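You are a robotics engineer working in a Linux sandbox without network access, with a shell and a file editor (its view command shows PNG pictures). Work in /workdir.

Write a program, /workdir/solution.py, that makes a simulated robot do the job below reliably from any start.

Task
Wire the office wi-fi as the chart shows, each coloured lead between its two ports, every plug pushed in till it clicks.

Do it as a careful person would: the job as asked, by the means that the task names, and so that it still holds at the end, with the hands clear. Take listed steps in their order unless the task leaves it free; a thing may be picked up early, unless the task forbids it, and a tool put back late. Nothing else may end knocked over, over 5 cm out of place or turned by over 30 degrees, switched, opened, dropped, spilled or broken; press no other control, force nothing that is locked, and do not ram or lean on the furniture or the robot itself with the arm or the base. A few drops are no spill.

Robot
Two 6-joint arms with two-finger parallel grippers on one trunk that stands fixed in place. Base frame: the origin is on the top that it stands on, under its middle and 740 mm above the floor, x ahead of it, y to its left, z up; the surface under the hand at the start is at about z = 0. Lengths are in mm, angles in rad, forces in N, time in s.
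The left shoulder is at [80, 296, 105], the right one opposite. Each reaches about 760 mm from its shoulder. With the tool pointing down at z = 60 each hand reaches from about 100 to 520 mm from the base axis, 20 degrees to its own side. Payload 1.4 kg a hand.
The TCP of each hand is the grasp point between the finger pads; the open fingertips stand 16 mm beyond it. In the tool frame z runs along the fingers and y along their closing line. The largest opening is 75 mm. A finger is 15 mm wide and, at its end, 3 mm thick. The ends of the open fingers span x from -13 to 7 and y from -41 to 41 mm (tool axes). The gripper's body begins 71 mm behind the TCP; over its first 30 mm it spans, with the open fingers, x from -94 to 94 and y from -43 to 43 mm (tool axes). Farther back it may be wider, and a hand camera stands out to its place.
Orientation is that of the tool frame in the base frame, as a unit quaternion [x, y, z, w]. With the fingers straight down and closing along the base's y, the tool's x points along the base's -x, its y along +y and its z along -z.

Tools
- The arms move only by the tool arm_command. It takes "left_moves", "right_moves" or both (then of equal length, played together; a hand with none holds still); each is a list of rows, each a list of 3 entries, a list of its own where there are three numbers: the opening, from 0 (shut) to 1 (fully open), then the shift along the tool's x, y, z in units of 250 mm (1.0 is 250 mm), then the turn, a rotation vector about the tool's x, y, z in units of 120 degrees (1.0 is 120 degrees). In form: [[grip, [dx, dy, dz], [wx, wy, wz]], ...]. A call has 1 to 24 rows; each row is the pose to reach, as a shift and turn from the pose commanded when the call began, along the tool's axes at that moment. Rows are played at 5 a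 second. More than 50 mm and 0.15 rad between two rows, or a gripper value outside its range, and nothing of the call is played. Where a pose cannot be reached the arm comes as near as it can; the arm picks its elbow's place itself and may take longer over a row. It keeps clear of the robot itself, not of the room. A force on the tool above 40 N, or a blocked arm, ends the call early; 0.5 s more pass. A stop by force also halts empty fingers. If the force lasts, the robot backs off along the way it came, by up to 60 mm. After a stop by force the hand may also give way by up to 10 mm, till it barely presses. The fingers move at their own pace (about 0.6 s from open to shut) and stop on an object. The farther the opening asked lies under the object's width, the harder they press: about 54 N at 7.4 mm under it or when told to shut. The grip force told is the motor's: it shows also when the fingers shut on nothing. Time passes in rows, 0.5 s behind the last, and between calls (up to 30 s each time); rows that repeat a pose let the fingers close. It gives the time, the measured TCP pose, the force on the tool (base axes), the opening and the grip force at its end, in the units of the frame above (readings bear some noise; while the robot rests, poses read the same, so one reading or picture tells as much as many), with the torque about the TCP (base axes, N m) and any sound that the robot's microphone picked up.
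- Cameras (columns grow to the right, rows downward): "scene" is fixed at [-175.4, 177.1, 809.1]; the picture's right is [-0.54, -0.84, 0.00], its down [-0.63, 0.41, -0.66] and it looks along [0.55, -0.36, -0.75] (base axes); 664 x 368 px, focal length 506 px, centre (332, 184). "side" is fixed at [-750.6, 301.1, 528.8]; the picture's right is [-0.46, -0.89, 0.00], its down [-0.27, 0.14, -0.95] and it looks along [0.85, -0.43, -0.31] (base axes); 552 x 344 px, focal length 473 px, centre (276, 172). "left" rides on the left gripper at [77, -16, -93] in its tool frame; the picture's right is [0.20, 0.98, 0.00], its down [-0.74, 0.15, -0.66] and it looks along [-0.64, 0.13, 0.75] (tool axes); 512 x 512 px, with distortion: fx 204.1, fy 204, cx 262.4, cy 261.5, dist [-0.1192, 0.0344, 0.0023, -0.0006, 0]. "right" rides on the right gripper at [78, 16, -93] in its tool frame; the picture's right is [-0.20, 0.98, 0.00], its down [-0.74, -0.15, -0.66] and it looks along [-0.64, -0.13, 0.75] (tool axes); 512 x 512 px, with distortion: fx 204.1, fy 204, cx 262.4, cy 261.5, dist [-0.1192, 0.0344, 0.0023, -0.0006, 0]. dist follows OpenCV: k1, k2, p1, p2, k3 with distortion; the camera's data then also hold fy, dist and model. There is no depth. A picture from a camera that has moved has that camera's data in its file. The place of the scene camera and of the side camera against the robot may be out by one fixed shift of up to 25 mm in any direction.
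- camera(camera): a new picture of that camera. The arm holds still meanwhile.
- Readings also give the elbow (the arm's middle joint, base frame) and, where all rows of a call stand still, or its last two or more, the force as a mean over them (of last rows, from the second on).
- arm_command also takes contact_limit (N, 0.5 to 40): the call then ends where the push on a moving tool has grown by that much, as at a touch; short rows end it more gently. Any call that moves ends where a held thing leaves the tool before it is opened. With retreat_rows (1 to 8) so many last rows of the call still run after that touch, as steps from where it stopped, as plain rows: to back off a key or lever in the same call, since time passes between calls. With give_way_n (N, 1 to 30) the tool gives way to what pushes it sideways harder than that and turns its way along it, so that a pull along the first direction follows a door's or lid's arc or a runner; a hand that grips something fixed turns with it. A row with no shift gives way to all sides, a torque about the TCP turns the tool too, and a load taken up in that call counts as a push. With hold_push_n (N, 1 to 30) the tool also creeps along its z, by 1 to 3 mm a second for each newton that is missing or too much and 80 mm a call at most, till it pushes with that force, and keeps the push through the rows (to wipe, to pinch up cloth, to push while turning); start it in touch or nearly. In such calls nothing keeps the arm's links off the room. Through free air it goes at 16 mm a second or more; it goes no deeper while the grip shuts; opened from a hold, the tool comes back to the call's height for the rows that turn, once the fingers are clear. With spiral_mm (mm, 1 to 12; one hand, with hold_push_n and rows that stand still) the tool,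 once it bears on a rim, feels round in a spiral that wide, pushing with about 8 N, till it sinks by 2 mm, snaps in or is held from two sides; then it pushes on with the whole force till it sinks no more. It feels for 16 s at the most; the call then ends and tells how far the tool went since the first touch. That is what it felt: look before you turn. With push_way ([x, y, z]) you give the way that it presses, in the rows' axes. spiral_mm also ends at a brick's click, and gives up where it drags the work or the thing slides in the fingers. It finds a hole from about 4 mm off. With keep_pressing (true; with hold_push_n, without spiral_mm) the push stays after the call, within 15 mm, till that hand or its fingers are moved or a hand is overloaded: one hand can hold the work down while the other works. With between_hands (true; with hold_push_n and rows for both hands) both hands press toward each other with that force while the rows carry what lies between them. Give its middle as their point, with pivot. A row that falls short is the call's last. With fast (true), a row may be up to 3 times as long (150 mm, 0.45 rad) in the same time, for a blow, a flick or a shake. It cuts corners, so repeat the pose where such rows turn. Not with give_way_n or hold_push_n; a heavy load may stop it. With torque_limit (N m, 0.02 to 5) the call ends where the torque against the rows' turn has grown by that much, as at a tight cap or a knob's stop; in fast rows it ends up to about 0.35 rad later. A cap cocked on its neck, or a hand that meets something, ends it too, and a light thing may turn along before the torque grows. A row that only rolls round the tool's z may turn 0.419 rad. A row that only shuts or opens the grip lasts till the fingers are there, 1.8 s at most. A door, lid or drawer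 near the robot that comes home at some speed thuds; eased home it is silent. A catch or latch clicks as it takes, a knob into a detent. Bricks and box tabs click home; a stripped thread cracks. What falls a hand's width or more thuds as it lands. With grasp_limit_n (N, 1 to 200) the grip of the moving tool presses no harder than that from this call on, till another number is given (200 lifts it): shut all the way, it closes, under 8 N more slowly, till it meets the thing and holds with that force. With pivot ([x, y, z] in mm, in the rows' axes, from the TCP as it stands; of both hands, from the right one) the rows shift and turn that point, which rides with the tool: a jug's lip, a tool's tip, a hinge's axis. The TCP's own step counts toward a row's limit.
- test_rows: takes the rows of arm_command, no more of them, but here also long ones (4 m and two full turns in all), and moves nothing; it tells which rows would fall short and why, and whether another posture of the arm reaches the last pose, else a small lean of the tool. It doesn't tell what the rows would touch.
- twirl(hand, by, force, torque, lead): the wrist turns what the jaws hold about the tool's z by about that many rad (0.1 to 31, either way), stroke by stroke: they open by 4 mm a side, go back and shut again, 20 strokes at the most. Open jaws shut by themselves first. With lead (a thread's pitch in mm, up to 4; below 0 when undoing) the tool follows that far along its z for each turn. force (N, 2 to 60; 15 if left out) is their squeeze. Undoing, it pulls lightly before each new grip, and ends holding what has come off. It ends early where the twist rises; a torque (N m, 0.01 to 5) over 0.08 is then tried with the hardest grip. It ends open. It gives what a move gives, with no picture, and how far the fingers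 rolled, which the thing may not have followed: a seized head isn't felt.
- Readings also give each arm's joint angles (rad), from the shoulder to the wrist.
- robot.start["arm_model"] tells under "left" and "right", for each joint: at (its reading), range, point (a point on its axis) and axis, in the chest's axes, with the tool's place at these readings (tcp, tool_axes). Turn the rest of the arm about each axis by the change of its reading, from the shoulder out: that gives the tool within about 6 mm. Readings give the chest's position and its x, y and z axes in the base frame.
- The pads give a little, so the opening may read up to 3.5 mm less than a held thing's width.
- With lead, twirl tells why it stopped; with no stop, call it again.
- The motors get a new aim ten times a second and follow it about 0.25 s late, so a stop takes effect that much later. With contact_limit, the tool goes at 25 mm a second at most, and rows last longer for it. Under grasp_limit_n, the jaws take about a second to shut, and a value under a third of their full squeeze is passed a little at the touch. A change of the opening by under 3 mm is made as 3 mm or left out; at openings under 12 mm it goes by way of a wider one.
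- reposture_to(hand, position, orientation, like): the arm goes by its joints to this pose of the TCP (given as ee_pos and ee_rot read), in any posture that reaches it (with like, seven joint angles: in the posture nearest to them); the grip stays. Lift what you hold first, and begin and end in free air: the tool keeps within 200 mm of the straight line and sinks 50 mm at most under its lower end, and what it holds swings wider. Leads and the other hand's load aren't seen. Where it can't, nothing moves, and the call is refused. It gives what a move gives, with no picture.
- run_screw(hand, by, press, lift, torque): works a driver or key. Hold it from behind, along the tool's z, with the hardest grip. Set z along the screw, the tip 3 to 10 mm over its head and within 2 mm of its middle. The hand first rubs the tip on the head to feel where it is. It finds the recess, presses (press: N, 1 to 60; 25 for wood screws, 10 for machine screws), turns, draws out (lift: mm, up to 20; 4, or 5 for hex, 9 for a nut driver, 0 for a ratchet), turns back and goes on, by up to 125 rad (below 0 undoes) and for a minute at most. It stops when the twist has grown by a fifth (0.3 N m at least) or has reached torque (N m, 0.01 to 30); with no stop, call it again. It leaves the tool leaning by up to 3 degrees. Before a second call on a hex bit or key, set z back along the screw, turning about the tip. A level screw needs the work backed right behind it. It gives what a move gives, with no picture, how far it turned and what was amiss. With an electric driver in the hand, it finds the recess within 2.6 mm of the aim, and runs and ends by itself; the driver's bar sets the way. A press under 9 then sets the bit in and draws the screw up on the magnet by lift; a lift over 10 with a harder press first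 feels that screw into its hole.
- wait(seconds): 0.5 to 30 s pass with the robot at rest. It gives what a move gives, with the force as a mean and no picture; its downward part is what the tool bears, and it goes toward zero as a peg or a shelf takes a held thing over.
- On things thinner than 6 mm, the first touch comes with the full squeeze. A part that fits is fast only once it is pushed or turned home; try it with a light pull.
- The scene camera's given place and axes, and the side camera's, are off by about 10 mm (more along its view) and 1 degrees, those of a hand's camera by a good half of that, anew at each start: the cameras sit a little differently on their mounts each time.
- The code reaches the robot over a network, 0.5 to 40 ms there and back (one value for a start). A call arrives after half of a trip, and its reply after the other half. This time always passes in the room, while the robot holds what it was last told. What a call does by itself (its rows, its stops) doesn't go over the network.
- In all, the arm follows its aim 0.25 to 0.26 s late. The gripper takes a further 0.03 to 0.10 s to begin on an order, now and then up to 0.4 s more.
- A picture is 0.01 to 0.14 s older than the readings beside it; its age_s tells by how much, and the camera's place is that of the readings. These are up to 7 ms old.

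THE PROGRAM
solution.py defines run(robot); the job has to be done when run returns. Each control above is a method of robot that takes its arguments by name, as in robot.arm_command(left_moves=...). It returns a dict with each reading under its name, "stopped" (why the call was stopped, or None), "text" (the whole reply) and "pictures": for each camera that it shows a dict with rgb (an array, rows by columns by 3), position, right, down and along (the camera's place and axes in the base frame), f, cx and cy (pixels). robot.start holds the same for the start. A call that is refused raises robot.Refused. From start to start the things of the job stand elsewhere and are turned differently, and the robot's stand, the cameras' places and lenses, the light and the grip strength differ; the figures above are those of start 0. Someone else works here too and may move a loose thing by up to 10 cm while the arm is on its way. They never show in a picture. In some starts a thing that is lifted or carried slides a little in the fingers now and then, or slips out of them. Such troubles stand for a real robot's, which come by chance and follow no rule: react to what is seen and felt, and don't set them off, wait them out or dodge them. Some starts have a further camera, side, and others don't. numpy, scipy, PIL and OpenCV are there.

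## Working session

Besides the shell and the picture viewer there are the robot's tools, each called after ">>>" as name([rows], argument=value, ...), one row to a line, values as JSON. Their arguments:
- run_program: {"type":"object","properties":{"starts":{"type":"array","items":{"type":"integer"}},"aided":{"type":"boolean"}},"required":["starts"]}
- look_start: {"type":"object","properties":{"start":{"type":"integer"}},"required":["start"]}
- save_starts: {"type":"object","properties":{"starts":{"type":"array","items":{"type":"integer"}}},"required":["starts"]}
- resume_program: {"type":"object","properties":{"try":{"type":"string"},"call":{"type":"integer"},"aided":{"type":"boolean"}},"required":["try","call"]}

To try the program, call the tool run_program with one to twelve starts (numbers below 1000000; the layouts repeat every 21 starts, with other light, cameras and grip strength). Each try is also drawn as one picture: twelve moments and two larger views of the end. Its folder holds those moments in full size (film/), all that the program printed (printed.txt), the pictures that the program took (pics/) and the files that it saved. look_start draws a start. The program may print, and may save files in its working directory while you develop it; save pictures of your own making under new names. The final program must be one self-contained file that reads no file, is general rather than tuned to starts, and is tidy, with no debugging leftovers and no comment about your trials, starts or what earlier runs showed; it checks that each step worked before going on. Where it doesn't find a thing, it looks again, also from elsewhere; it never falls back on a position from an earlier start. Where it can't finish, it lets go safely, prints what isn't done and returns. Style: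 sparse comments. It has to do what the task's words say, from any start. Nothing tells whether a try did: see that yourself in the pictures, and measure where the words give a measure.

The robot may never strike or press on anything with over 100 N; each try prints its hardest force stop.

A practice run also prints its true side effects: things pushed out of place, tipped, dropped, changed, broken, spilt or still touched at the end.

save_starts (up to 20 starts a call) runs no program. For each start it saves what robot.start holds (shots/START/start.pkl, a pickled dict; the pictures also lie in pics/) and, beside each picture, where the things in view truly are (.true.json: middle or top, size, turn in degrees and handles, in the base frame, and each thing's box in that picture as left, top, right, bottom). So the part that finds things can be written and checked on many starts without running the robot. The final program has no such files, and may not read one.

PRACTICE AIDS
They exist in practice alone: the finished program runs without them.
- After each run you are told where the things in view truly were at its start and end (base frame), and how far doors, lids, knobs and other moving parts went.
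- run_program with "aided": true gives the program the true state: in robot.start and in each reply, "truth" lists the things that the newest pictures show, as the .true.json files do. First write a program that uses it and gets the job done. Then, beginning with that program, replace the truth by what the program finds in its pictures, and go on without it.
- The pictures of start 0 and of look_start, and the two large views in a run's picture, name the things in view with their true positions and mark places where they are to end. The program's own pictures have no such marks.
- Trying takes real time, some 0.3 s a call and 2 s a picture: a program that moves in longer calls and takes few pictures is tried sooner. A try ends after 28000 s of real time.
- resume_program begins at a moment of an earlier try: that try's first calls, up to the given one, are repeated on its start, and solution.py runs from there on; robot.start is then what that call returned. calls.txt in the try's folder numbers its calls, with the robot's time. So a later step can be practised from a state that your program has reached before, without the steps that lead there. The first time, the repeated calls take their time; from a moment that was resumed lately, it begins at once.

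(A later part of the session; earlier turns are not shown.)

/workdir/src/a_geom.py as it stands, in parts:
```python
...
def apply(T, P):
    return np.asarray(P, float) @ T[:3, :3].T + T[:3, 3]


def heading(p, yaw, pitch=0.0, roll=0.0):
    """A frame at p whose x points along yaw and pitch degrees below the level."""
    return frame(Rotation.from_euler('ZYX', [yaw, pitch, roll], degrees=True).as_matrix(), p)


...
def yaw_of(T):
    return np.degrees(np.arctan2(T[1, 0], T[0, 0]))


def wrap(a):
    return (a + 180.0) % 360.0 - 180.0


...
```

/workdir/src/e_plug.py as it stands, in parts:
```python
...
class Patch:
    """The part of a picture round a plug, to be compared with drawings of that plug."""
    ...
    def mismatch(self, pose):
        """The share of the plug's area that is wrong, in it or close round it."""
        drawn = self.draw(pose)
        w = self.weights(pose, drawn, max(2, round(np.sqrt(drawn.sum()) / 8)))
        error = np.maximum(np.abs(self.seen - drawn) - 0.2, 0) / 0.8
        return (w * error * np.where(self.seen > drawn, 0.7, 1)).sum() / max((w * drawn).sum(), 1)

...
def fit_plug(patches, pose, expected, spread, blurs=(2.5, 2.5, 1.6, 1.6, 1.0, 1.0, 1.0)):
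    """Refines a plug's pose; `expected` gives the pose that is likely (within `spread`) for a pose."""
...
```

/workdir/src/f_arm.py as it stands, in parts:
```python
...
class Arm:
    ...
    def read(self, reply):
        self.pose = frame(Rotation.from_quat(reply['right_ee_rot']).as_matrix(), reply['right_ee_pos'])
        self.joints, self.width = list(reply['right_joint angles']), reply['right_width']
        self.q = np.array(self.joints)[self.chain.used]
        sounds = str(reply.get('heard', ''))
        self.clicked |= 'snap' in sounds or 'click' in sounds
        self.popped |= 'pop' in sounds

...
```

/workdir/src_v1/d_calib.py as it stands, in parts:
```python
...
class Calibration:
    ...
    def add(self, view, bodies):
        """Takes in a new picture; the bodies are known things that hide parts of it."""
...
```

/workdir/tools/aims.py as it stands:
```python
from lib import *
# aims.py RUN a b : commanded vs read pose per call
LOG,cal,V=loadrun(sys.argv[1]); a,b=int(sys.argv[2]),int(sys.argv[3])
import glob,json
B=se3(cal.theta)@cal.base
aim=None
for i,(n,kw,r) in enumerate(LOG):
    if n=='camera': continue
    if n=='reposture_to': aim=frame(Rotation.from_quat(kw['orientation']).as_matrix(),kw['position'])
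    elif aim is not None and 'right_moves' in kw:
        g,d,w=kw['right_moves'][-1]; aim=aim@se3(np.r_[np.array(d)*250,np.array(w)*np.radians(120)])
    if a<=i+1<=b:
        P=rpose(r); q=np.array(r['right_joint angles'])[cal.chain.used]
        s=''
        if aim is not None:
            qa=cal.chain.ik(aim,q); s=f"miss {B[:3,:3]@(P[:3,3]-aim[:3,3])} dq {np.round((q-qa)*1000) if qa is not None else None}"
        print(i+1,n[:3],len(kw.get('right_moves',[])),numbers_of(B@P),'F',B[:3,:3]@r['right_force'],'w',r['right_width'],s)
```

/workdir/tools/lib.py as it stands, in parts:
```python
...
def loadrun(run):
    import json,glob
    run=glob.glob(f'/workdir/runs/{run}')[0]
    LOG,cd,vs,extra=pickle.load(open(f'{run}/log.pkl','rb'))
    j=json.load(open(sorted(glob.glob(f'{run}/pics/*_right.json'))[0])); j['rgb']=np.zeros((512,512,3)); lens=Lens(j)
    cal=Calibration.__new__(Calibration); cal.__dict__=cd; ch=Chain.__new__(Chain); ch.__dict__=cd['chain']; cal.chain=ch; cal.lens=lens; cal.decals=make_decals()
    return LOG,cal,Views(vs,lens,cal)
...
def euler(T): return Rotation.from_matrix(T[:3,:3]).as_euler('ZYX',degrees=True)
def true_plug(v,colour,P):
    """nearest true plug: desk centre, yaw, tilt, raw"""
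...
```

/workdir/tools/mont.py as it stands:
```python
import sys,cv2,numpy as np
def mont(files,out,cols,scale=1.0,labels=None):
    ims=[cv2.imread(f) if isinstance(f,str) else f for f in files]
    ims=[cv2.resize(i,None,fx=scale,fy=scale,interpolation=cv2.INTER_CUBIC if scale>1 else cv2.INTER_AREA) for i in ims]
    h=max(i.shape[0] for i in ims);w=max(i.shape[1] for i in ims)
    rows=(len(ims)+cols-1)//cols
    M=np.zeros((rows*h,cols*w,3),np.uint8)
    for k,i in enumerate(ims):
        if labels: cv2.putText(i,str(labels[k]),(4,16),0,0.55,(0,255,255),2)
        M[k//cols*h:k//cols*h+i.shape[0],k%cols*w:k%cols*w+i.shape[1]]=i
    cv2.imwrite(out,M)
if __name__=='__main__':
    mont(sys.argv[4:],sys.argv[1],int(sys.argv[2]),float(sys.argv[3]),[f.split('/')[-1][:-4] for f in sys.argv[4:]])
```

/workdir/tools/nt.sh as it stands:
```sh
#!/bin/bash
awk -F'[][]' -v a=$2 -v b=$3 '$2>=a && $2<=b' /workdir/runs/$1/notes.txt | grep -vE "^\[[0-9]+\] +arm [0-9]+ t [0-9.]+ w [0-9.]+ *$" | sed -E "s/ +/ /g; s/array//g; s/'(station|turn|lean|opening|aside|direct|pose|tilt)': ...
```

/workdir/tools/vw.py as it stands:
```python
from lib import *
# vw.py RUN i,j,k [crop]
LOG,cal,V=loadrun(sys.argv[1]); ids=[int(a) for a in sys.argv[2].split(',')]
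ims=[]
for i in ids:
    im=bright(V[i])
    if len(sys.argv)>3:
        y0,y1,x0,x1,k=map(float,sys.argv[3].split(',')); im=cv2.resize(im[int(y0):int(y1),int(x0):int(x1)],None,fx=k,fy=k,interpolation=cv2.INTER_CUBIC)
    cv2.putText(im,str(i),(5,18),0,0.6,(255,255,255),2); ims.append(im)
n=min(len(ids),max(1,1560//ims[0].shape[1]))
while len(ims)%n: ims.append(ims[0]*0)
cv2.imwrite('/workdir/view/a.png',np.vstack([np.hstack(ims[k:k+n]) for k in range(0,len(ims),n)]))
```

>>> run_program(starts=[0,2], aided=true)

```text
start 0: the program ran to its end; ended at 897 s after 585 calls; force stops 0; side effects: none; picture: runs/013_start0/film.png
truly, at the start (base frame, mm): red lead middle [160.0, -60.0, 4.0]; red plug middle [162.0, -197.0, 6.0], turned -173.0 degrees; red plug middle [200.0, -191.0, 6.0], turned -170.0 degrees; yellow lead middle [118.0, -87.0, 5.0]; yellow plug middle [241.0, -104.0, 7.0], turned -91.0 degrees; yellow plug middle [228.0, -77.0, 6.0], turned -104.0 degrees; blue lead middle [488.0, -296.0, 3.0]; blue plug middle [394.0, -252.0, 6.0], turned 80.0 degrees; blue plug middle [400.0, -214.0, 6.0], turned 80.0 degrees; green lead middle [337.0, -316.0, 3.0]; green plug middle [279.0, -189.0, 6.0], turned 17.0 degrees; green plug middle [315.0, -178.0, 6.0], turned 17.0 degrees; wiring chart middle [519.0, 33.0, 163.0], turned -42.0 degrees
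truly, at the end (base frame, mm): red lead middle [143.0, -78.0, 23.0]; red plug middle [299.0, -87.0, 38.0], turned -47.0 degrees; red plug middle [132.0, 81.0, 38.0], turned -41.0 degrees; yellow lead middle [135.0, -84.0, 19.0]; yellow plug middle [217.0, -4.0, 37.0], turned -41.0 degrees; yellow plug middle [200.0, -58.0, 10.0], turned -14.0 degrees; blue lead middle [405.0, -230.0, 23.0]; blue plug middle [500.0, -285.0, 38.0], turned -45.0 degrees; blue plug middle [377.0, -163.0, 37.0], turned -45.0 degrees; green lead middle [419.0, -374.0, 19.0]; green plug middle [416.0, -200.0, 38.0], turned -45.0 degrees; green plug middle [592.0, -377.0, 38.0], turned -45.0 degrees; wiring chart middle [519.0, 33.0, 163.0], turned -42.0 degrees
Setback: the plug did not go home.
Setback: the plug did not go home.
Setback: no room for the hand at the plug.
Setback: no room for the hand at the plug.
Setback: the fingers met something on their way down.
Setback: the fingers met something on their way down.
Not done: no plug is home in router WAN.

start 2: the program ran to its end; ended at 437 s after 253 calls; force stops 0; side effects: none; picture: runs/013_start2/film.png
truly, at the start (base frame, mm): red lead middle [118.0, -159.0, 3.0]; red plug middle [188.0, -277.0, 6.0], turned -142.0 degrees; red plug middle [218.0, -254.0, 6.0], turned -142.0 degrees; yellow lead middle [182.0, -120.0, 3.0]; yellow plug middle [271.0, -199.0, 6.0], turned -122.0 degrees; yellow plug middle [291.0, -166.0, 6.0], turned -122.0 degrees; blue lead middle [465.0, -284.0, 3.0]; blue plug middle [376.0, -210.0, 6.0], turned 49.0 degrees; blue plug middle [401.0, -182.0, 6.0], turned 49.0 degrees; green lead middle [479.0, -460.0, 3.0]; green plug middle [367.0, -379.0, 6.0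], turned 46.0 degrees; green plug middle [393.0, -352.0, 6.0], turned 46.0 degrees; wiring chart middle [505.0, 54.0, 163.0], turned -43.0 degrees
truly, at the end (base frame, mm): red lead middle [130.0, -88.0, 20.0]; red plug middle [300.0, -88.0, 38.0], turned -45.0 degrees; red plug middle [131.0, 82.0, 38.0], turned -45.0 degrees; yellow lead middle [201.0, -140.0, 19.0]; yellow plug middle [339.0, -125.0, 38.0], turned -45.0 degrees; yellow plug middle [218.0, -2.0, 38.0], turned -45.0 degrees; blue lead middle [374.0, -292.0, 21.0]; blue plug middle [500.0, -285.0, 38.0], turned -45.0 degrees; blue plug middle [378.0, -163.0, 38.0], turned -44.0 degrees; green lead middle [419.0, -374.0, 20.0]; green plug middle [416.0, -201.0, 38.0], turned -45.0 degrees; green plug middle [592.0, -377.0, 38.0], turned -45.0 degrees; wiring chart middle [505.0, 54.0, 163.0], turned -43.0 degrees
All four leads are plugged in.
```

```bash
cd /workdir/tools; python sm.py '013*'; ./nt.sh 013_start0 0 700 170 | grep -E "option|confirm|refit|gripped|spot |STEP|SETBACK|slip" | sed -n 14,75p
```

```text
013_start0 897s | Y0 OK | R11 !plug did not go home! lay | R16 !plug did not go home! lay | R21 OK | Y27 w3 lay | Y32 POP w2 lay [fibre modem LAN inf True] | Y39 w16 lay | Y43 t1 OK | Y49 w17 lay | R54 lay | R61 lay | R65 lay | R69 OK | G75 OK | B81 lay | B85 OK | B92 lay | B98 t4 p p OK | G105 t5 OK [router WAN inf False] | Y120 !no room for hand at plug! | Y124 w7 lay | Y128 !no room for hand at plug! | Y131 !fingers met something on the! | Y134 w16 lay [router WAN inf False] | Y145 w7 lay | Y150 w16 lay [router LAN 1 2 True] | Y161 lay | Y166 w17 lay | Y170 !fingers met something on the! [fibre modem LAN 2 True] [router WAN inf False]
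013_start2 437s | Y0 OK | R11 OK | Y17 OK | R24 lay | R28 OK | G34 lay | G38 t3 OK | B45 t1 OK | B51 t2 OK | G59 lay | G69 OK [router WAN 2 True]
[36] refit [ -76.15 -158.16 6.29] [-23.07 1.38 2.52] doubt [0.02 0.02 0.05]
[38] gripped [-8. -2.62 17.17 15.76 28.74 0.04] asked [-8.32 -2.39 17.1 16. 29. 0. ] width 11.0
[43] slip 1.5 0.0 edges 1.75
[44] SETBACK the plug did not go home
[44] spot [ -46.15 -143.16] yaw 0 swing -84 rests -10 cost 0.53
[51] STEP red
[55] confirm 0.04 [ -60.78 -230.13 5.32] [-8.18 -0.24 1.13]
[55] confirm 0.04 [ -42.9 -144.57 6.56] [ 6.66 -0.54 5.79]
[55] option [ -42.9 -144.57 6.56] 7 power unit 12 V OUT 0.01 cord 7 (True, (-2, 29, 0, 0), 28, 0)
[55] option [ -60.78 -230.13 5.32] -8 power unit 12 V OUT 0.87 cord 7 (False, (np.float64(-89.0), -15, 180, 0), 22, 0)
[57] refit [ -43.83 -145.89 8.37] [9.83 6.21 8.61] doubt [0.03 0.07 0.04]
[60] gripped [-8.63 0.61 16.46 0.28 29.21 0.21] asked [-8.66 0. 17.1 -0. 29. 0. ] width 11.0
[65] slip -1.5 -1.0 edges 1.73
[66] SETBACK the plug did not go home
[66] spot [ -43.83 -160.89] yaw 4 swing -68 rests 4 cost 0.47
[71] STEP red
[75] confirm 0.02 [ -43.48 -161.87 6.79] [-2.67 -2.58 2.78]
[75] option [ -43.48 -161.87 6.79] -3 power unit 12 V OUT 0.05 cord 6 (True, (-2, 29, 0, 0), 28, 0)
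[77] refit [ -43.41 -162.06 7.41] [0.58 4.07 4.7 ] doubt [0.03 0.02 0.05]
[80] gripped [-9.01 -1.1 15.93 0.04 29.16 -0.01] asked [-8.66 0. 17.1 -0. 29. 0. ] width 11.0
[85] slip -1.0 0.0 edges 1.62
[90] STEP yellow
[96] confirm 0.02 [-168.47 -20.85 7.81] [35.8 -1.76 -2.77]
[96] option [-168.47 -20.85 7.81] 36 router WAN 2.38 cord 3 (False, (np.float64(-57.0), 0, 180, 0), 14, 0)
[102] gripped [ 1.33 -0.77 16.76 179.7 -0.1 0.59] asked [ 0.7 0. 16.7 180. 0. 0. ] width 3.0
[103] spot [-123.47 -65.85] yaw 16 swing -79 rests 16 cost 0.31
[107] STEP yellow
[113] confirm 0.04 [-149.9 -13.8 6.09] [33.51 1.33 2.93]
[113] confirm 0.31 [-207.46 -8.13 6.5 ] [108.32 -1.34 -0.22]
[113] confirm 0.37 [-172.79 -16.87 5.8 ] [108.22 -3.17 -0.04]
[113] confirm 0.41 [-213.22 20.82 6.09] [124.55 0.19 -0.03]
[113] option [-149.9 -13.8 6.09] 34 router WAN 1.48 cord 4 (False, (np.float64(-73.0), 0, 180, 0), 22, 0)
[118] gripped [ 1.57 0.14 17.43 179.73 -0.33 -0.38] asked [ 0.7 0. 16.7 180. 0. 0. ] width 2.5
[119] spot [-119.9 -73.8] yaw 10 swing -84 rests 10 cost 0.31
[128] STEP yellow
[132] confirm 0.01 [-131.54 -74.81 6.02] [15.91 -1.29 3.62]
[132] confirm 0.05 [-177.33 -66.04 8.24] [94.81 5.33 12.66]
[132] option [-177.33 -66.04 8.24] 95 fibre modem LAN 0.0 cord 0 (True, (-2, 33, 0, 0), 28, 0)
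[132] option [-131.54 -74.81 6.02] 16 fibre modem LAN 0.0 cord 7 (True, (-2, 33, 0, 0), 28, 0)
[134] refit [-177.42 -65.54 8.14] [94.06 4.41 14.45] doubt [0.04 0.05 0.08]
[137] gripped [-9.76 0.06 15.98 0.07 33.08 -0.05] asked [-9.63 0. 16.83 -0. 33. 0. ] width 16.2
[138] spot [-72.42 -80.54] yaw 42 swing -32 rests 52 cost 0.5
[142] STEP yellow
[146] confirm 0.02 [-125.7 -96.24 7.11] [64.79 6.33 10.88]
[146] confirm 0.06 [-103.37 -60.09 5.1 ] [16.67 1.62 4.3 ]
[146] option [-103.37 -60.09 5.1 ] 17 fibre modem LAN 0.11 cord 7 (True, (-2, 33, 0, 0), 28, 0)
[146] option [-125.7 -96.24 7.11] 65 fibre modem LAN 0.04 cord 1 (True, (-2, 29, 0, 0), 28, 0)
[148] refit [-103.28 -61.03 6.29] [16.11 0.74 -0.85] doubt [0.05 0.08 0.1 ]
[151] gripped [-9.55 -0.19 16.38 -0.15 32.86 0.09] asked [-9.63 0. 16.83 -0. 33. 0. ] width 13.0
[155] slip -1.5 1.0 edges 1.57
[164] STEP yellow
[170] confirm 0.04 [-161.78 -123.46 9.28] [63.44 5.69 -1.92]
[170] option [-161.78 -123.46 9.28] 63 router WAN 0.1 cord 1 (True, (-2, 33, -8, 0), 32, 0)
[172] refit [-161.73 -123.3 8.82] [64.18 8.91 -2.76] doubt [0.07 0.03 0.15]
[175] gripped [-9.9 1.5 15.41 -8. 33.14 -0.15] asked [-9.53 1.34 16.83 -8. 33. 0. ] width 17.0
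[176] spot [-131.73 -108.3 ] yaw 43 swing -45 rests 53 cost 0.27
[182] STEP red
[193] confirm 0.02 [-136.98 -193.05 6.68] [-20.44 1.08 4.72]
[193] option [-136.98 -193.05 6.68] -20 router 12 V IN 0.4 cord 7 (False, (0, 0, 180, 0), 28, 0)
[195] refit [-137.04 -193. 6.9 ] [-20.15 1.82 4.86] doubt [0.03 0.02 0.03]
[198] gripped [ 1.04 0.61 16.47 179.85 -0.1 0.11] asked [ 0.7 0. 16.7 180. 0. 0. ] width 11.0
[199] spot [-107.04 -118. ] yaw 21 swing -80 rests 12 cost 0.29
```

```bash
cd /workdir/tools; python vw.py 013_start0 5,6,27,28,30,32,33,35,39,49,120,145 0,300,56,456,0.97
```

```text
(no output)
```

View /workdir/view/a.png

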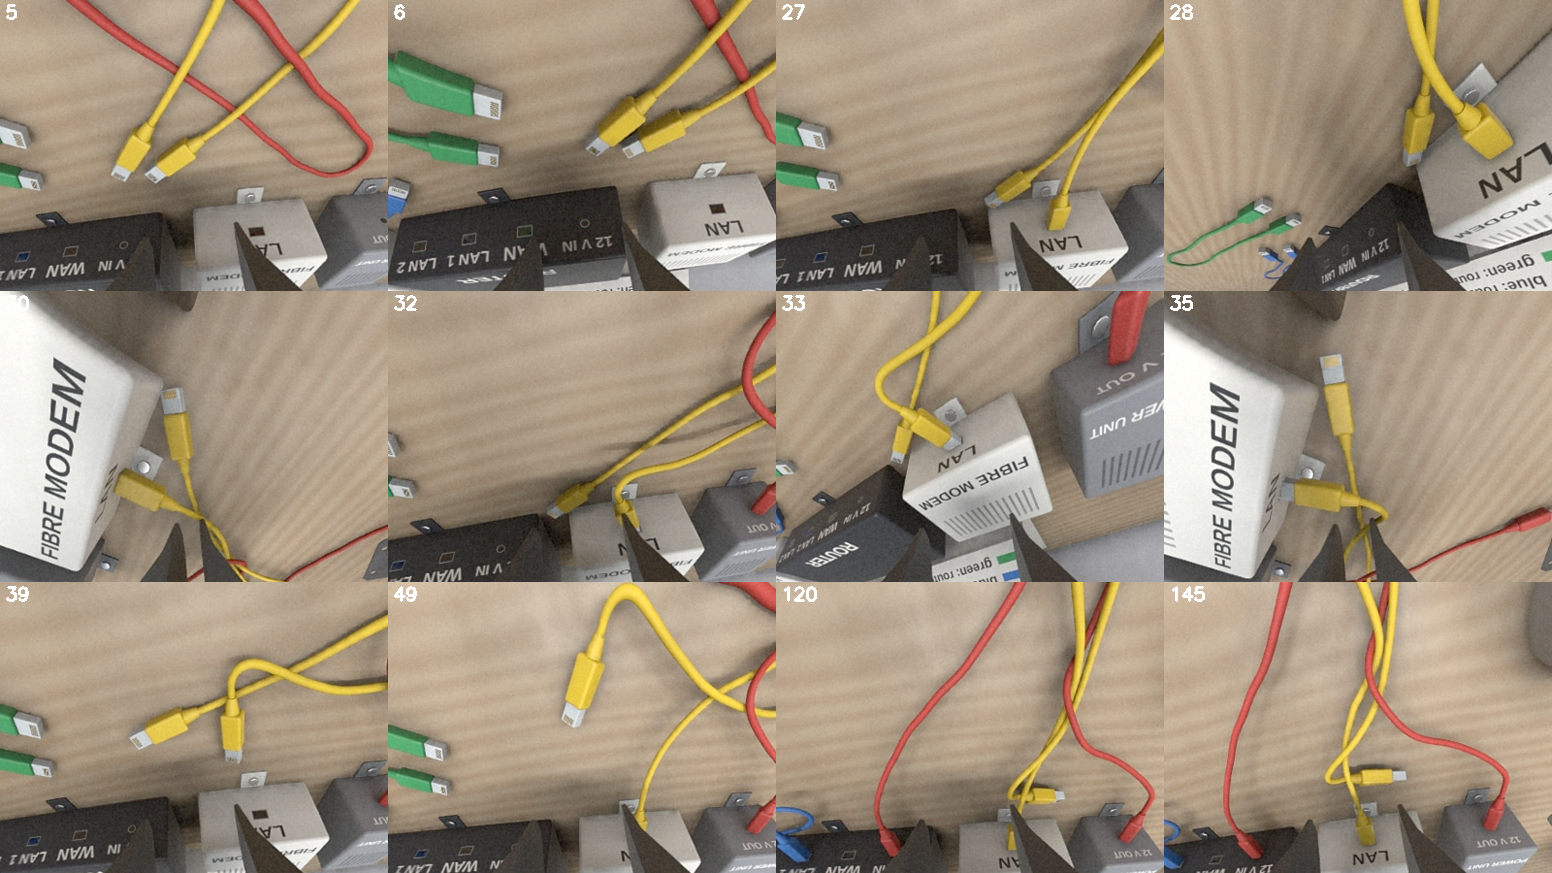

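```bash
cd /workdir/tools; ./nt.sh 013_start0 0 36 170 | grep -E "option|confirm|refit|gripped|spot |STEP|SETBACK|slip"; cat > tr.py <<'EOF'
from lib import *
# tr.py RUN colour a b : true plug places (desk frame) over the views
LOG,cal,V=loadrun(sys.argv[1]); c=sys.argv[2]; last=None
for i in range(int(sys.argv[3]),min(int(sys.argv[4]),len(V))):
    d=V.vs[i]
    if not d.get('truth'): continue
    s=sorted((*np.round(apply(d['base'],t['centre'])).astype(int).tolist(),int(wrap(t['turned']+135))) for t in d['truth'] if t['name']==c+' plug')
    if s and (last is None or len(s)!=len(last) or np.abs(np.array(s)-last).max()>4): print(i,s,'held' if d['held'] else ''); last=np.array(s)
EOF
python tr.py 013_start0 yellow 5 32
```

```text
[12] STEP yellow
[16] confirm 0.01 [-111.59 -67.56 6.13] [45.27 4.05 5.06]
[16] confirm 0.02 [-139.59 -58.02 5.88] [30.83 2.63 1. ]
[16] option [-139.59 -58.02 5.88] 31 fibre modem LAN 0.04 cord 5 (True, (-2, 33, 0, 0), 22, 0)
[16] option [-111.59 -67.56 6.13] 45 fibre modem LAN 0.08 cord 4 (True, (-2, 33, 0, 0), 22, -2)
[18] refit [-139.42 -58.58 6.43] [30.86 2.62 -0.59] doubt [0.01 0.06 0.06]
[21] gripped [-9.28 0.25 17.01 -0.07 32.93 0.21] asked [-9.63 0. 16.83 -0. 33. 0. ] width 13.0
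[25] slip 0.25 3.0 edges 1.68
[30] STEP red
[34] confirm 0.02 [ -76.14 -157.62 5.22] [-22.95 2.47 3.99]
[34] confirm 0.02 [ -95.98 -191.88 5.12] [-37.78 2.84 2.62]
[34] option [ -76.14 -157.62 5.22] -23 power unit 12 V OUT 0.2 cord 6 (True, (-2, 29, 16, 0), 35, 0)
[34] option [ -95.98 -191.88 5.12] -38 power unit 12 V OUT 0.4 cord 6 (False, (0, 0, 180, 0), 28, 0)
[36] refit [ -76.15 -158.16 6.29] [-23.07 1.38 2.52] doubt [0.02 0.02 0.05]Traceback (most recent call last):
  File "/workdir/tools/tr.py", line 7, in <module>
    s=sorted((*np.round(apply(d['base'],t['centre'])).astype(int).tolist(),int(wrap(t['turned']+135))) for t in d['truth'] if t['name']==c+' plug')
  File "/workdir/tools/tr.py", line 7, in <genexpr>
    s=sorted((*np.round(apply(d['base'],t['centre'])).astype(int).tolist(),int(wrap(t['turned']+135))) for t in d['truth'] if t['name']==c+' plug')
                                                                                    ~^^^^^^^^^^
KeyError: 'turned'
```

View /workdir/runs/013_start0/film.png

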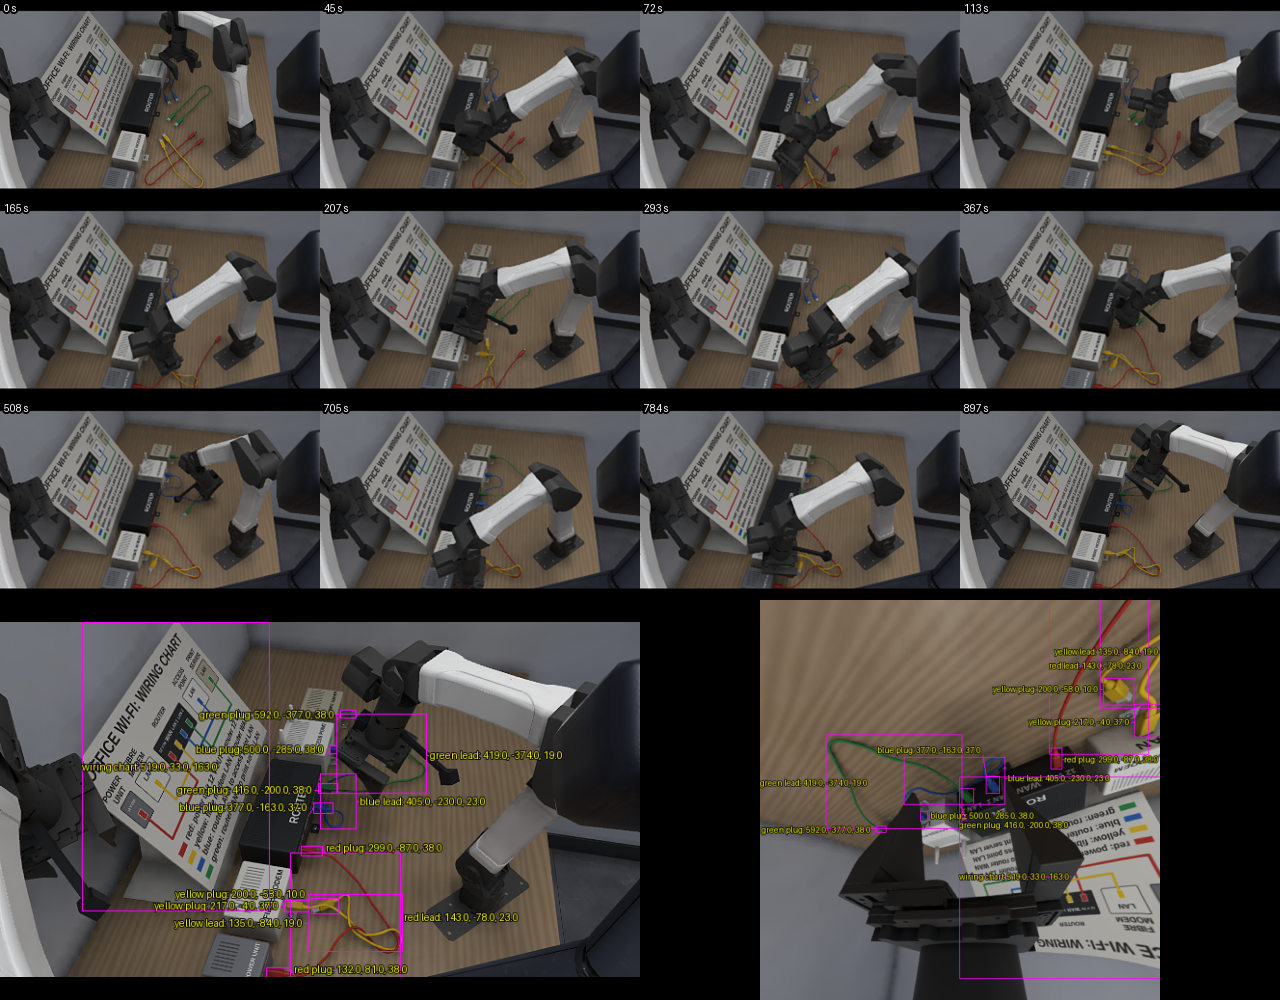

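```bash
cd /workdir/tools; python - <<'EOF'
from lib import *
LOG,cal,V=loadrun('013_start0'); print([t for t in V.vs[10]['truth'] if 'plug' in t['name']][0])
EOF
sed -i "s/int(wrap(t\['turned'\]+135))/int(wrap(t.get('turn',t.get('turn_deg',0))+135))/" tr.py; python tr.py 013_start0 yellow 5 50;  ./nt.sh 013_start0 98 128 170 | grep -vE "confirm|option"
```

```text
{'name': 'red plug', 'centre': [164.0, -203.0, 6.0], 'size': [12.0, 12.0, 48.0], 'yaw': -173.0, 'tilt': 90, 'foot_top_z': [0.0, 12.0]}
5 [(-136, -57, 11, 135), (-108, -67, 12, 135)] 
9 [(-196, -31, 39, 135), (-115, -75, 10, 135)] held
10 [(-197, -11, 41, 135), (-105, -63, 11, 135)] held
15 [(-196, -10, 40, 135), (-151, -38, 12, 135)] held
16 [(-196, -10, 41, 135), (-141, -23, 9, 135)] 
20 [(-196, -10, 40, 135), (-160, -19, 12, 135)] held
21 [(-196, -10, 40, 135), (-153, -23, 9, 135)] 
25 [(-197, -10, 40, 135), (-163, -19, 11, 135)] held
32 [(-191, -19, 43, 135), (-146, -11, 9, 135)] 
36 [(-196, -27, 16, 135), (-152, -16, 9, 135)] held
37 [(-175, -64, 10, 135), (-127, -73, 8, 135)] 
43 [(-123, -94, 11, 135), (-100, -60, 9, 135)] 
46 [(-128, -108, 11, 135), (-102, -61, 9, 135)] held
47 [(-195, -33, 39, 135), (-161, -125, 11, 135)] held
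48 [(-197, -11, 41, 135), (-159, -121, 12, 135)] held
[98] view 30 marks 0 tool [-211.63 -54.47 51.91 -138.62 -0.03 -0.45] res [-0.38 -0.46 -0.36]
[102] gripped [ 1.33 -0.77 16.76 179.7 -0.1 0.59] asked [ 0.7 0. 16.7 180. 0. 0. ] width 3.0
[103] view 31 marks 1 tool [-212.02 -55.44 17.36 -138.53 -0.09 0.63] res [-0.46 -0.47 -0.28]
[103] spot [-123.47 -65.85] yaw 16 swing -79 rests 16 cost 0.31
[103] travel [-176.45 -82.61 32.16 -158.46 -0.1 0. ] routes 1 wanted 5.2 spare 1.8
[104] OFF [-11.45 -28.04 -2.88 0.1 -0.04 -0.05]
[107] STEP yellow
[107] travel [-142. -35.44 75. 94.97 20. -0. ] routes 1 wanted 10 spare 8.2
[108] arm 18 t 179.6 w 59.2 heard: pop
[108] OFF [ 3.66 9.13 5.01 -0.05 0.02 0.02]
[109] view 32 marks 8 tool [-152.34 -37.3 66.83 95.28 18.57 2.79] res [-0.63 0.31 -1.69]
[109] found yellow near [-123.47 -65.85] [([-149.18, -16.41, 6.65, 31.46]), ([-197.16, 15.01, 6.23, 104.37])]
[109] travel [-197.32 15.42 120. 72.27 20. 0. ] routes 2 wanted 10 spare 7.4
[111] view 33 marks 4 tool [-197.39 13.96 122.47 72.53 20.33 -0.08] res [ 0.2 -0.04 0.07]
[111] travel [-102.8 3.95 120. 87.27 20. 0. ] routes 1 wanted 10 spare 20.0
[113] view 34 marks 10 tool [-102.4 3.94 121.86 87.04 19.72 -0.18] res [ 0.17 -0.1 0.18]
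[113] travel [-210.17 -53.66 49.1 -143.49 0. 0. ] routes 3 wanted 2.8 spare 2.0
[115] view 35 marks 1 tool [-209.56 -52.14 52.27 -143.78 -0.19 -0.41] res [-0.17 -0.5 -0.37]
[118] gripped [ 1.57 0.14 17.43 179.73 -0.33 -0.38] asked [ 0.7 0. 16.7 180. 0. 0. ] width 2.5
[119] view 36 marks 1 tool [-209.65 -52.65 17.17 -143.77 -0.33 -0.32] res [-0.25 -0.3 -0.71]
[119] spot [-119.9 -73.8] yaw 10 swing -84 rests 10 cost 0.31
[119] travel [-190.26 -85.91 32.83 -167.17 -0.33 0. ] routes 1 wanted 1.2 spare 1.9
[124] travel [-333.39 16.79 120. 91.58 10. 0. ] routes 1 wanted 10 spare 3.6
[126] view 37 marks 2 tool [-331.07 17.21 121.46 91.46 10.25 0.27] res [ 0.27 0.07 -0.08]
[126] standing out red 0 0.04
[126] INSPECT power unit 12 V OUT 0 True
[126] travel [-218.26 9.16 120. 103.76 10. 0. ] routes 1 wanted 10 spare 0.0
[128] view 38 marks 6 tool [-218.91 8.99 120.32 103.54 9.9 -0.46] res [1.11 0.43 0.06]
[128] standing out yellow -1 0.95
[128] INSPECT fibre modem LAN inf True
[128] STEP yellow
[128] travel [-138.29 -43.09 75. 94.3 20. -0. ] routes 1 wanted 10 spare 4.7
```

```bash
cd /workdir/tools; python aims.py 013_start0 101 109; python aims.py 011_start4 81 85; python - <<'EOF'
from lib import *
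for run in ('013_start0','013_start2','011_start4','011_start1'):
    LOG,cal,V=loadrun(run)
    seen={}
    for d in V.vs:
        for t in d.get('truth') or []:
            if 'plug' in t['name'] and 30<t['centre'][2]<45 and not d['held']:
                seen.setdefault((t['name'][:3],round(t['centre'][0]/20)),set()).add((*map(int,t['centre']),int(t['yaw']),t['tilt']))
    print(run)
    for k,v in seen.items(): print('  ',k,sorted(v))
EOF
```

```text
101 arm 1 [-208.84  -53.29   24.05 -139.85   -1.45    0.18] F [ 2.13 -2.67  1.89] w 14.2 miss [ 5.79 -4.91  2.41] dq [ -4. -12.   7.  25.  11.   1.]
102 arm 2 [-210.25  -52.29   24.14 -139.95   -1.2    -0.38] F [ 0.52 -1.59  1.68] w 3.0 miss [ 4.38 -3.91  2.5 ] dq [ -4. -14.   6.  18.   4.   1.]
104 arm 6 [-194.39  -57.68   41.39 -157.18    1.3    -7.  ] F [-4.53  5.08 -1.7 ] w 3.0 miss [-20.39  22.34   3.28] dq [ 11.   3. -17. -91. -34. -35.]
105 arm 2 [-193.41  -57.15   32.11 -157.75    1.09   -7.52] F [-2.87  1.67  2.37] w 3.0 miss [-18.79  22.99   8.83] dq [  8. -14. -21. -78. -27. -28.]
106 arm 2 [-191.3   -61.11   31.48 -158.34    0.95   -6.62] F [-2.57  2.81  1.9 ] w 14.5 miss [-16.68  19.03   8.2 ] dq [  8. -14. -19. -66. -25. -18.]
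107 arm 3 [-188.62  -64.19   50.49 -158.31    0.76   -5.14] F [-1.14  3.36 -5.06] w 14.5 miss [-14.31  16.7   -4.36] dq [  6.  15.   2. -89. -25. -22.]
108 arm 18 [-149.63  -34.37   75.53   93.31   20.07    2.52] F [-0.19  0.65 -0.69] w 59.2 miss [-8.99 -2.09 -6.04] dq [  1.  18.   4.  -3. -47.  19.]
81 arm 1 [-220.84  -63.83   26.91   85.02   15.09    6.28] F [-0.71 -0.28 -0.02] w 35.2 miss [-0.44  0.75  0.32] dq [ 2.  6. -9.  5.  4.  1.]
82 arm 2 [-219.27  -62.12   26.36   84.74   15.49    6.43] F [-0.3   1.54  0.82] w 11.2 miss [ 1.13  2.46 -0.22] dq [-3.  6. -4. -5.  5. -0.]
84 arm 16 [-314.91  -41.17   60.06   92.35   34.35   46.6 ] F [-0.11 -0.96  2.18] w 11.2 miss [2.2 0.7 1.7] dq [-3. -8. -4. 13.  9. -2.]
85 arm 14 [-315.5   -33.41   57.2    91.6    31.61   47.26] F [ 1.99 -4.38  3.55] w 11.2 miss [ 0.71 -8.81 -1.01] dq [ -2. -14.   8.  31. -23.   1.]
013_start0
   ('yel', 11) [(216, -12, 41, -28, 83), (217, -12, 41, -27, 83), (217, -5, 37, -39, 92), (217, -4, 37, -41, 93), (217, -2, 38, -47, 90), (217, -2, 38, -46, 90), (217, -2, 38, -45, 91), (218, -3, 38, -43, 90), (218, -3, 38, -42, 91), (218, -2, 38, -45, 90), (218, -2, 38, -45, 91)]
   ('red', 7) [(131, 81, 38, -45, 89), (131, 81, 38, -43, 90), (131, 81, 39, -45, 89), (132, 81, 37, -39, 92), (132, 81, 38, -45, 89), (132, 81, 38, -44, 89), (132, 81, 38, -43, 89), (132, 81, 38, -43, 90), (132, 81, 38, -42, 90), (132, 81, 38, -41, 90)]
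   ('red', 15) [(299, -87, 38, -47, 90), (300, -88, 38, -46, 90), (300, -88, 38, -45, 90)]
   ('gre', 30) [(592, -377, 38, -45, 90)]
   ('blu', 25) [(500, -285, 38, -45, 90)]
   ('blu', 19) [(377, -163, 37, -45, 92)]
   ('gre', 21) [(416, -200, 38, -45, 90)]
013_start2
   ('yel', 11) [(218, -2, 38, -45, 91)]
   ('red', 7) [(131, 82, 38, -46, 90), (131, 82, 38, -45, 90)]
   ('yel', 17) [(339, -125, 37, -45, 92), (339, -125, 38, -45, 91)]
   ('red', 15) [(300, -88, 38, -45, 90)]
   ('gre', 30) [(592, -377, 38, -45, 89), (592, -377, 38, -45, 90)]
   ('blu', 25) [(500, -285, 38, -45, 90)]
   ('blu', 19) [(378, -163, 38, -44, 89)]
   ('gre', 21) [(416, -201, 38, -45, 89)]
011_start4
   ('yel', 11) [(217, -3, 37, -45, 92), (217, -3, 37, -45, 93)]
   ('yel', 17) [(339, -124, 38, -47, 89), (340, -124, 38, -45, 90)]
   ('red', 7) [(132, 81, 38, 139, 89), (132, 81, 38, 140, 89), (132, 81, 39, 140, 88)]
   ('red', 15) [(300, -88, 38, -45, 89), (300, -88, 39, -45, 89)]
   ('gre', 30) [(592, -376, 38, -45, 90)]
   ('blu', 25) [(500, -285, 38, -45, 90)]
   ('blu', 19) [(378, -162, 38, -45, 90)]
011_start1
   ('yel', 11) [(217, -2, 38, -45, 90)]
   ('red', 7) [(131, 82, 38, -46, 89), (131, 82, 39, -47, 88)]
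   ('yel', 17) [(339, -125, 38, -44, 90), (339, -124, 38, -46, 90)]
   ('red', 15) [(300, -88, 38, -45, 91)]
   ('gre', 30) [(592, -377, 38, -45, 91)]
```

```bash
cd /workdir/tools; cat > t12.py <<'EOF'
from lib import *
import lib,re,glob
def roll_fit(views,c,P,spread):
    patches=[p for p in (Patch(v,c,P,12) for v in views) if p.usable]; out=[]
    for r in (0,-35,35):
        Q=heading(P[:3,3],yaw_of(P),euler(P)[1],r)
        Q=fit_plug(patches,Q,lying,np.array([30,30,3,spread,0.15,1]),(1.6,1.6,1,1,1,1))
        out.append((round(float(np.mean([p.mismatch(Q) for p in patches])),3),round(euler(Q)[2]),round(Q[2,3],1)))
    return out
for run in sys.argv[1:]:
    LOG,cal,V=loadrun(run); L=open(f'/workdir/runs/{run}/notes.txt').read()
    for m in re.finditer(r'view (\d+) marks[^\n]*\n[^\n]*refit \[(.*?)\] \[(.*?)\](?:(?!STEP).)*?width ([\d.]+)',L,re.S):
        i=int(m[1]); p=np.array(m[2].split(),float); e=np.array(m[3].split(),float); P=heading(p,*e); c=re.findall(r'STEP (\w+)',L[:m.start()])[-1]
        vs=[V[i-2],V[i-1]]; t=true_plug(V[i],c,P)[2]
        print(run[4:],i,c[:3],'w',m[4],'fit',round(e[2]),'top',t['foot_top_z'],t['tilt'],roll_fit(vs,c,P,0.6))
EOF
python t12.py 013_start0 013_start2 | sed 's/np.float64//g'
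```

```text
start0 7 yel w 13.0 fit -1 top [0.0, 13.0] 88 [(0.025, 9, (6.2)), (0.029, -12, (6.4)), (0.04, 25, (7.2))]
start0 13 red w 11.0 fit 3 top [0.0, 12.0] 90 [(0.004, 14, (5.5)), (0.015, -54, (5.4)), (0.017, 38, (5.8))]
start0 18 red w 11.0 fit 9 top [-1.0, 19.0] 85 [(0.005, 29, (8.8)), (0.005, -61, (8.9)), (0.005, 28, (8.5))]
start0 23 red w 11.0 fit 5 top [0.0, 17.0] 87 [(0.006, 26, (7.9)), (0.005, -64, (7.7)), (0.005, 25, (7.9))]
start0 41 yel w 16.2 fit 14 top [-1.0, 19.0] 86 [(0.065, -7, (8.0)), (0.051, -52, (8.9)), (0.042, 26, (8.9))]
start0 45 yel w 13.0 fit -1 top [0.0, 12.0] 90 [(0.052, 9, (5.2)), (0.06, -22, (5.3)), (0.063, 28, (6.5))]
start0 52 yel w 17.0 fit -3 top [-1.0, 21.0] 86 [(0.014, -38, (9.0)), (0.014, -39, (9.1)), (0.007, 40, (9.1))]
start0 59 red w 11.0 fit 5 top [0.0, 12.0] 90 [(0.009, 12, (5.8)), (0.051, -57, (6.2)), (0.049, 33, (5.8))]
start0 63 red w 11.0 fit 7 top [-2.0, 18.0] 80 [(0.004, 12, (8.7)), (0.011, -64, (9.3)), (0.01, 25, (9.1))]
start0 67 red w 11.0 fit 8 top [-1.0, 17.0] 82 [(0.003, 12, (8.2)), (0.009, -64, (8.5)), (0.007, 26, (8.8))]
start0 71 red w 11.0 fit 7 top [-1.0, 17.0] 82 [(0.006, 11, (7.6)), (0.03, -61, (8.3)), (0.029, 28, (8.7))]
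start0 77 gre w 13.0 fit -5 top [0.0, 12.0] 90 [(0.009, -9, (6.2)), (0.028, -43, (5.8)), (0.028, 34, (5.8))]
start0 83 blu w 13.0 fit 0 top [0.0, 12.0] 90 [(0.02, -10, (5.0)), (0.066, -33, (5.8)), (0.07, 46, (6.1))]
start0 88 blu w 13.0 fit 0 top [0.0, 12.0] 90 [(0.002, -16, (6.6)), (0.016, -37, (8.5)), (0.012, 62, (7.0))]
start0 96 blu w 13.0 fit 2 top [0.0, 13.0] 91 [(0.019, -5, (6.0)), (0.023, -18, (5.4)), (0.062, 26, (7.1))]
start0 100 blu w 12.8 fit 2 top [-1.0, 14.0] 87 [(0.007, 12, (5.4)), (0.049, -47, (5.4)), (0.006, 11, (5.5))]
start0 108 gre w 13.0 fit -2 top [0.0, 12.0] 90 [(0.009, -14, (5.6)), (0.017, -52, (6.3)), (0.011, 19, (5.6))]Traceback (most recent call last):
  File "/workdir/tools/t12.py", line 13, in <module>
    i=int(m[1]); p=np.array(m[2].split(),float); e=np.array(m[3].split(),float); P=heading(p,*e); c=re.findall(r'STEP (\w+)',L[:m.start()])[-1]
                                                   ~~~~~~~~^^^^^^^^^^^^^^^^^^^^
ValueError: could not convert string to float: '2.26]'
```

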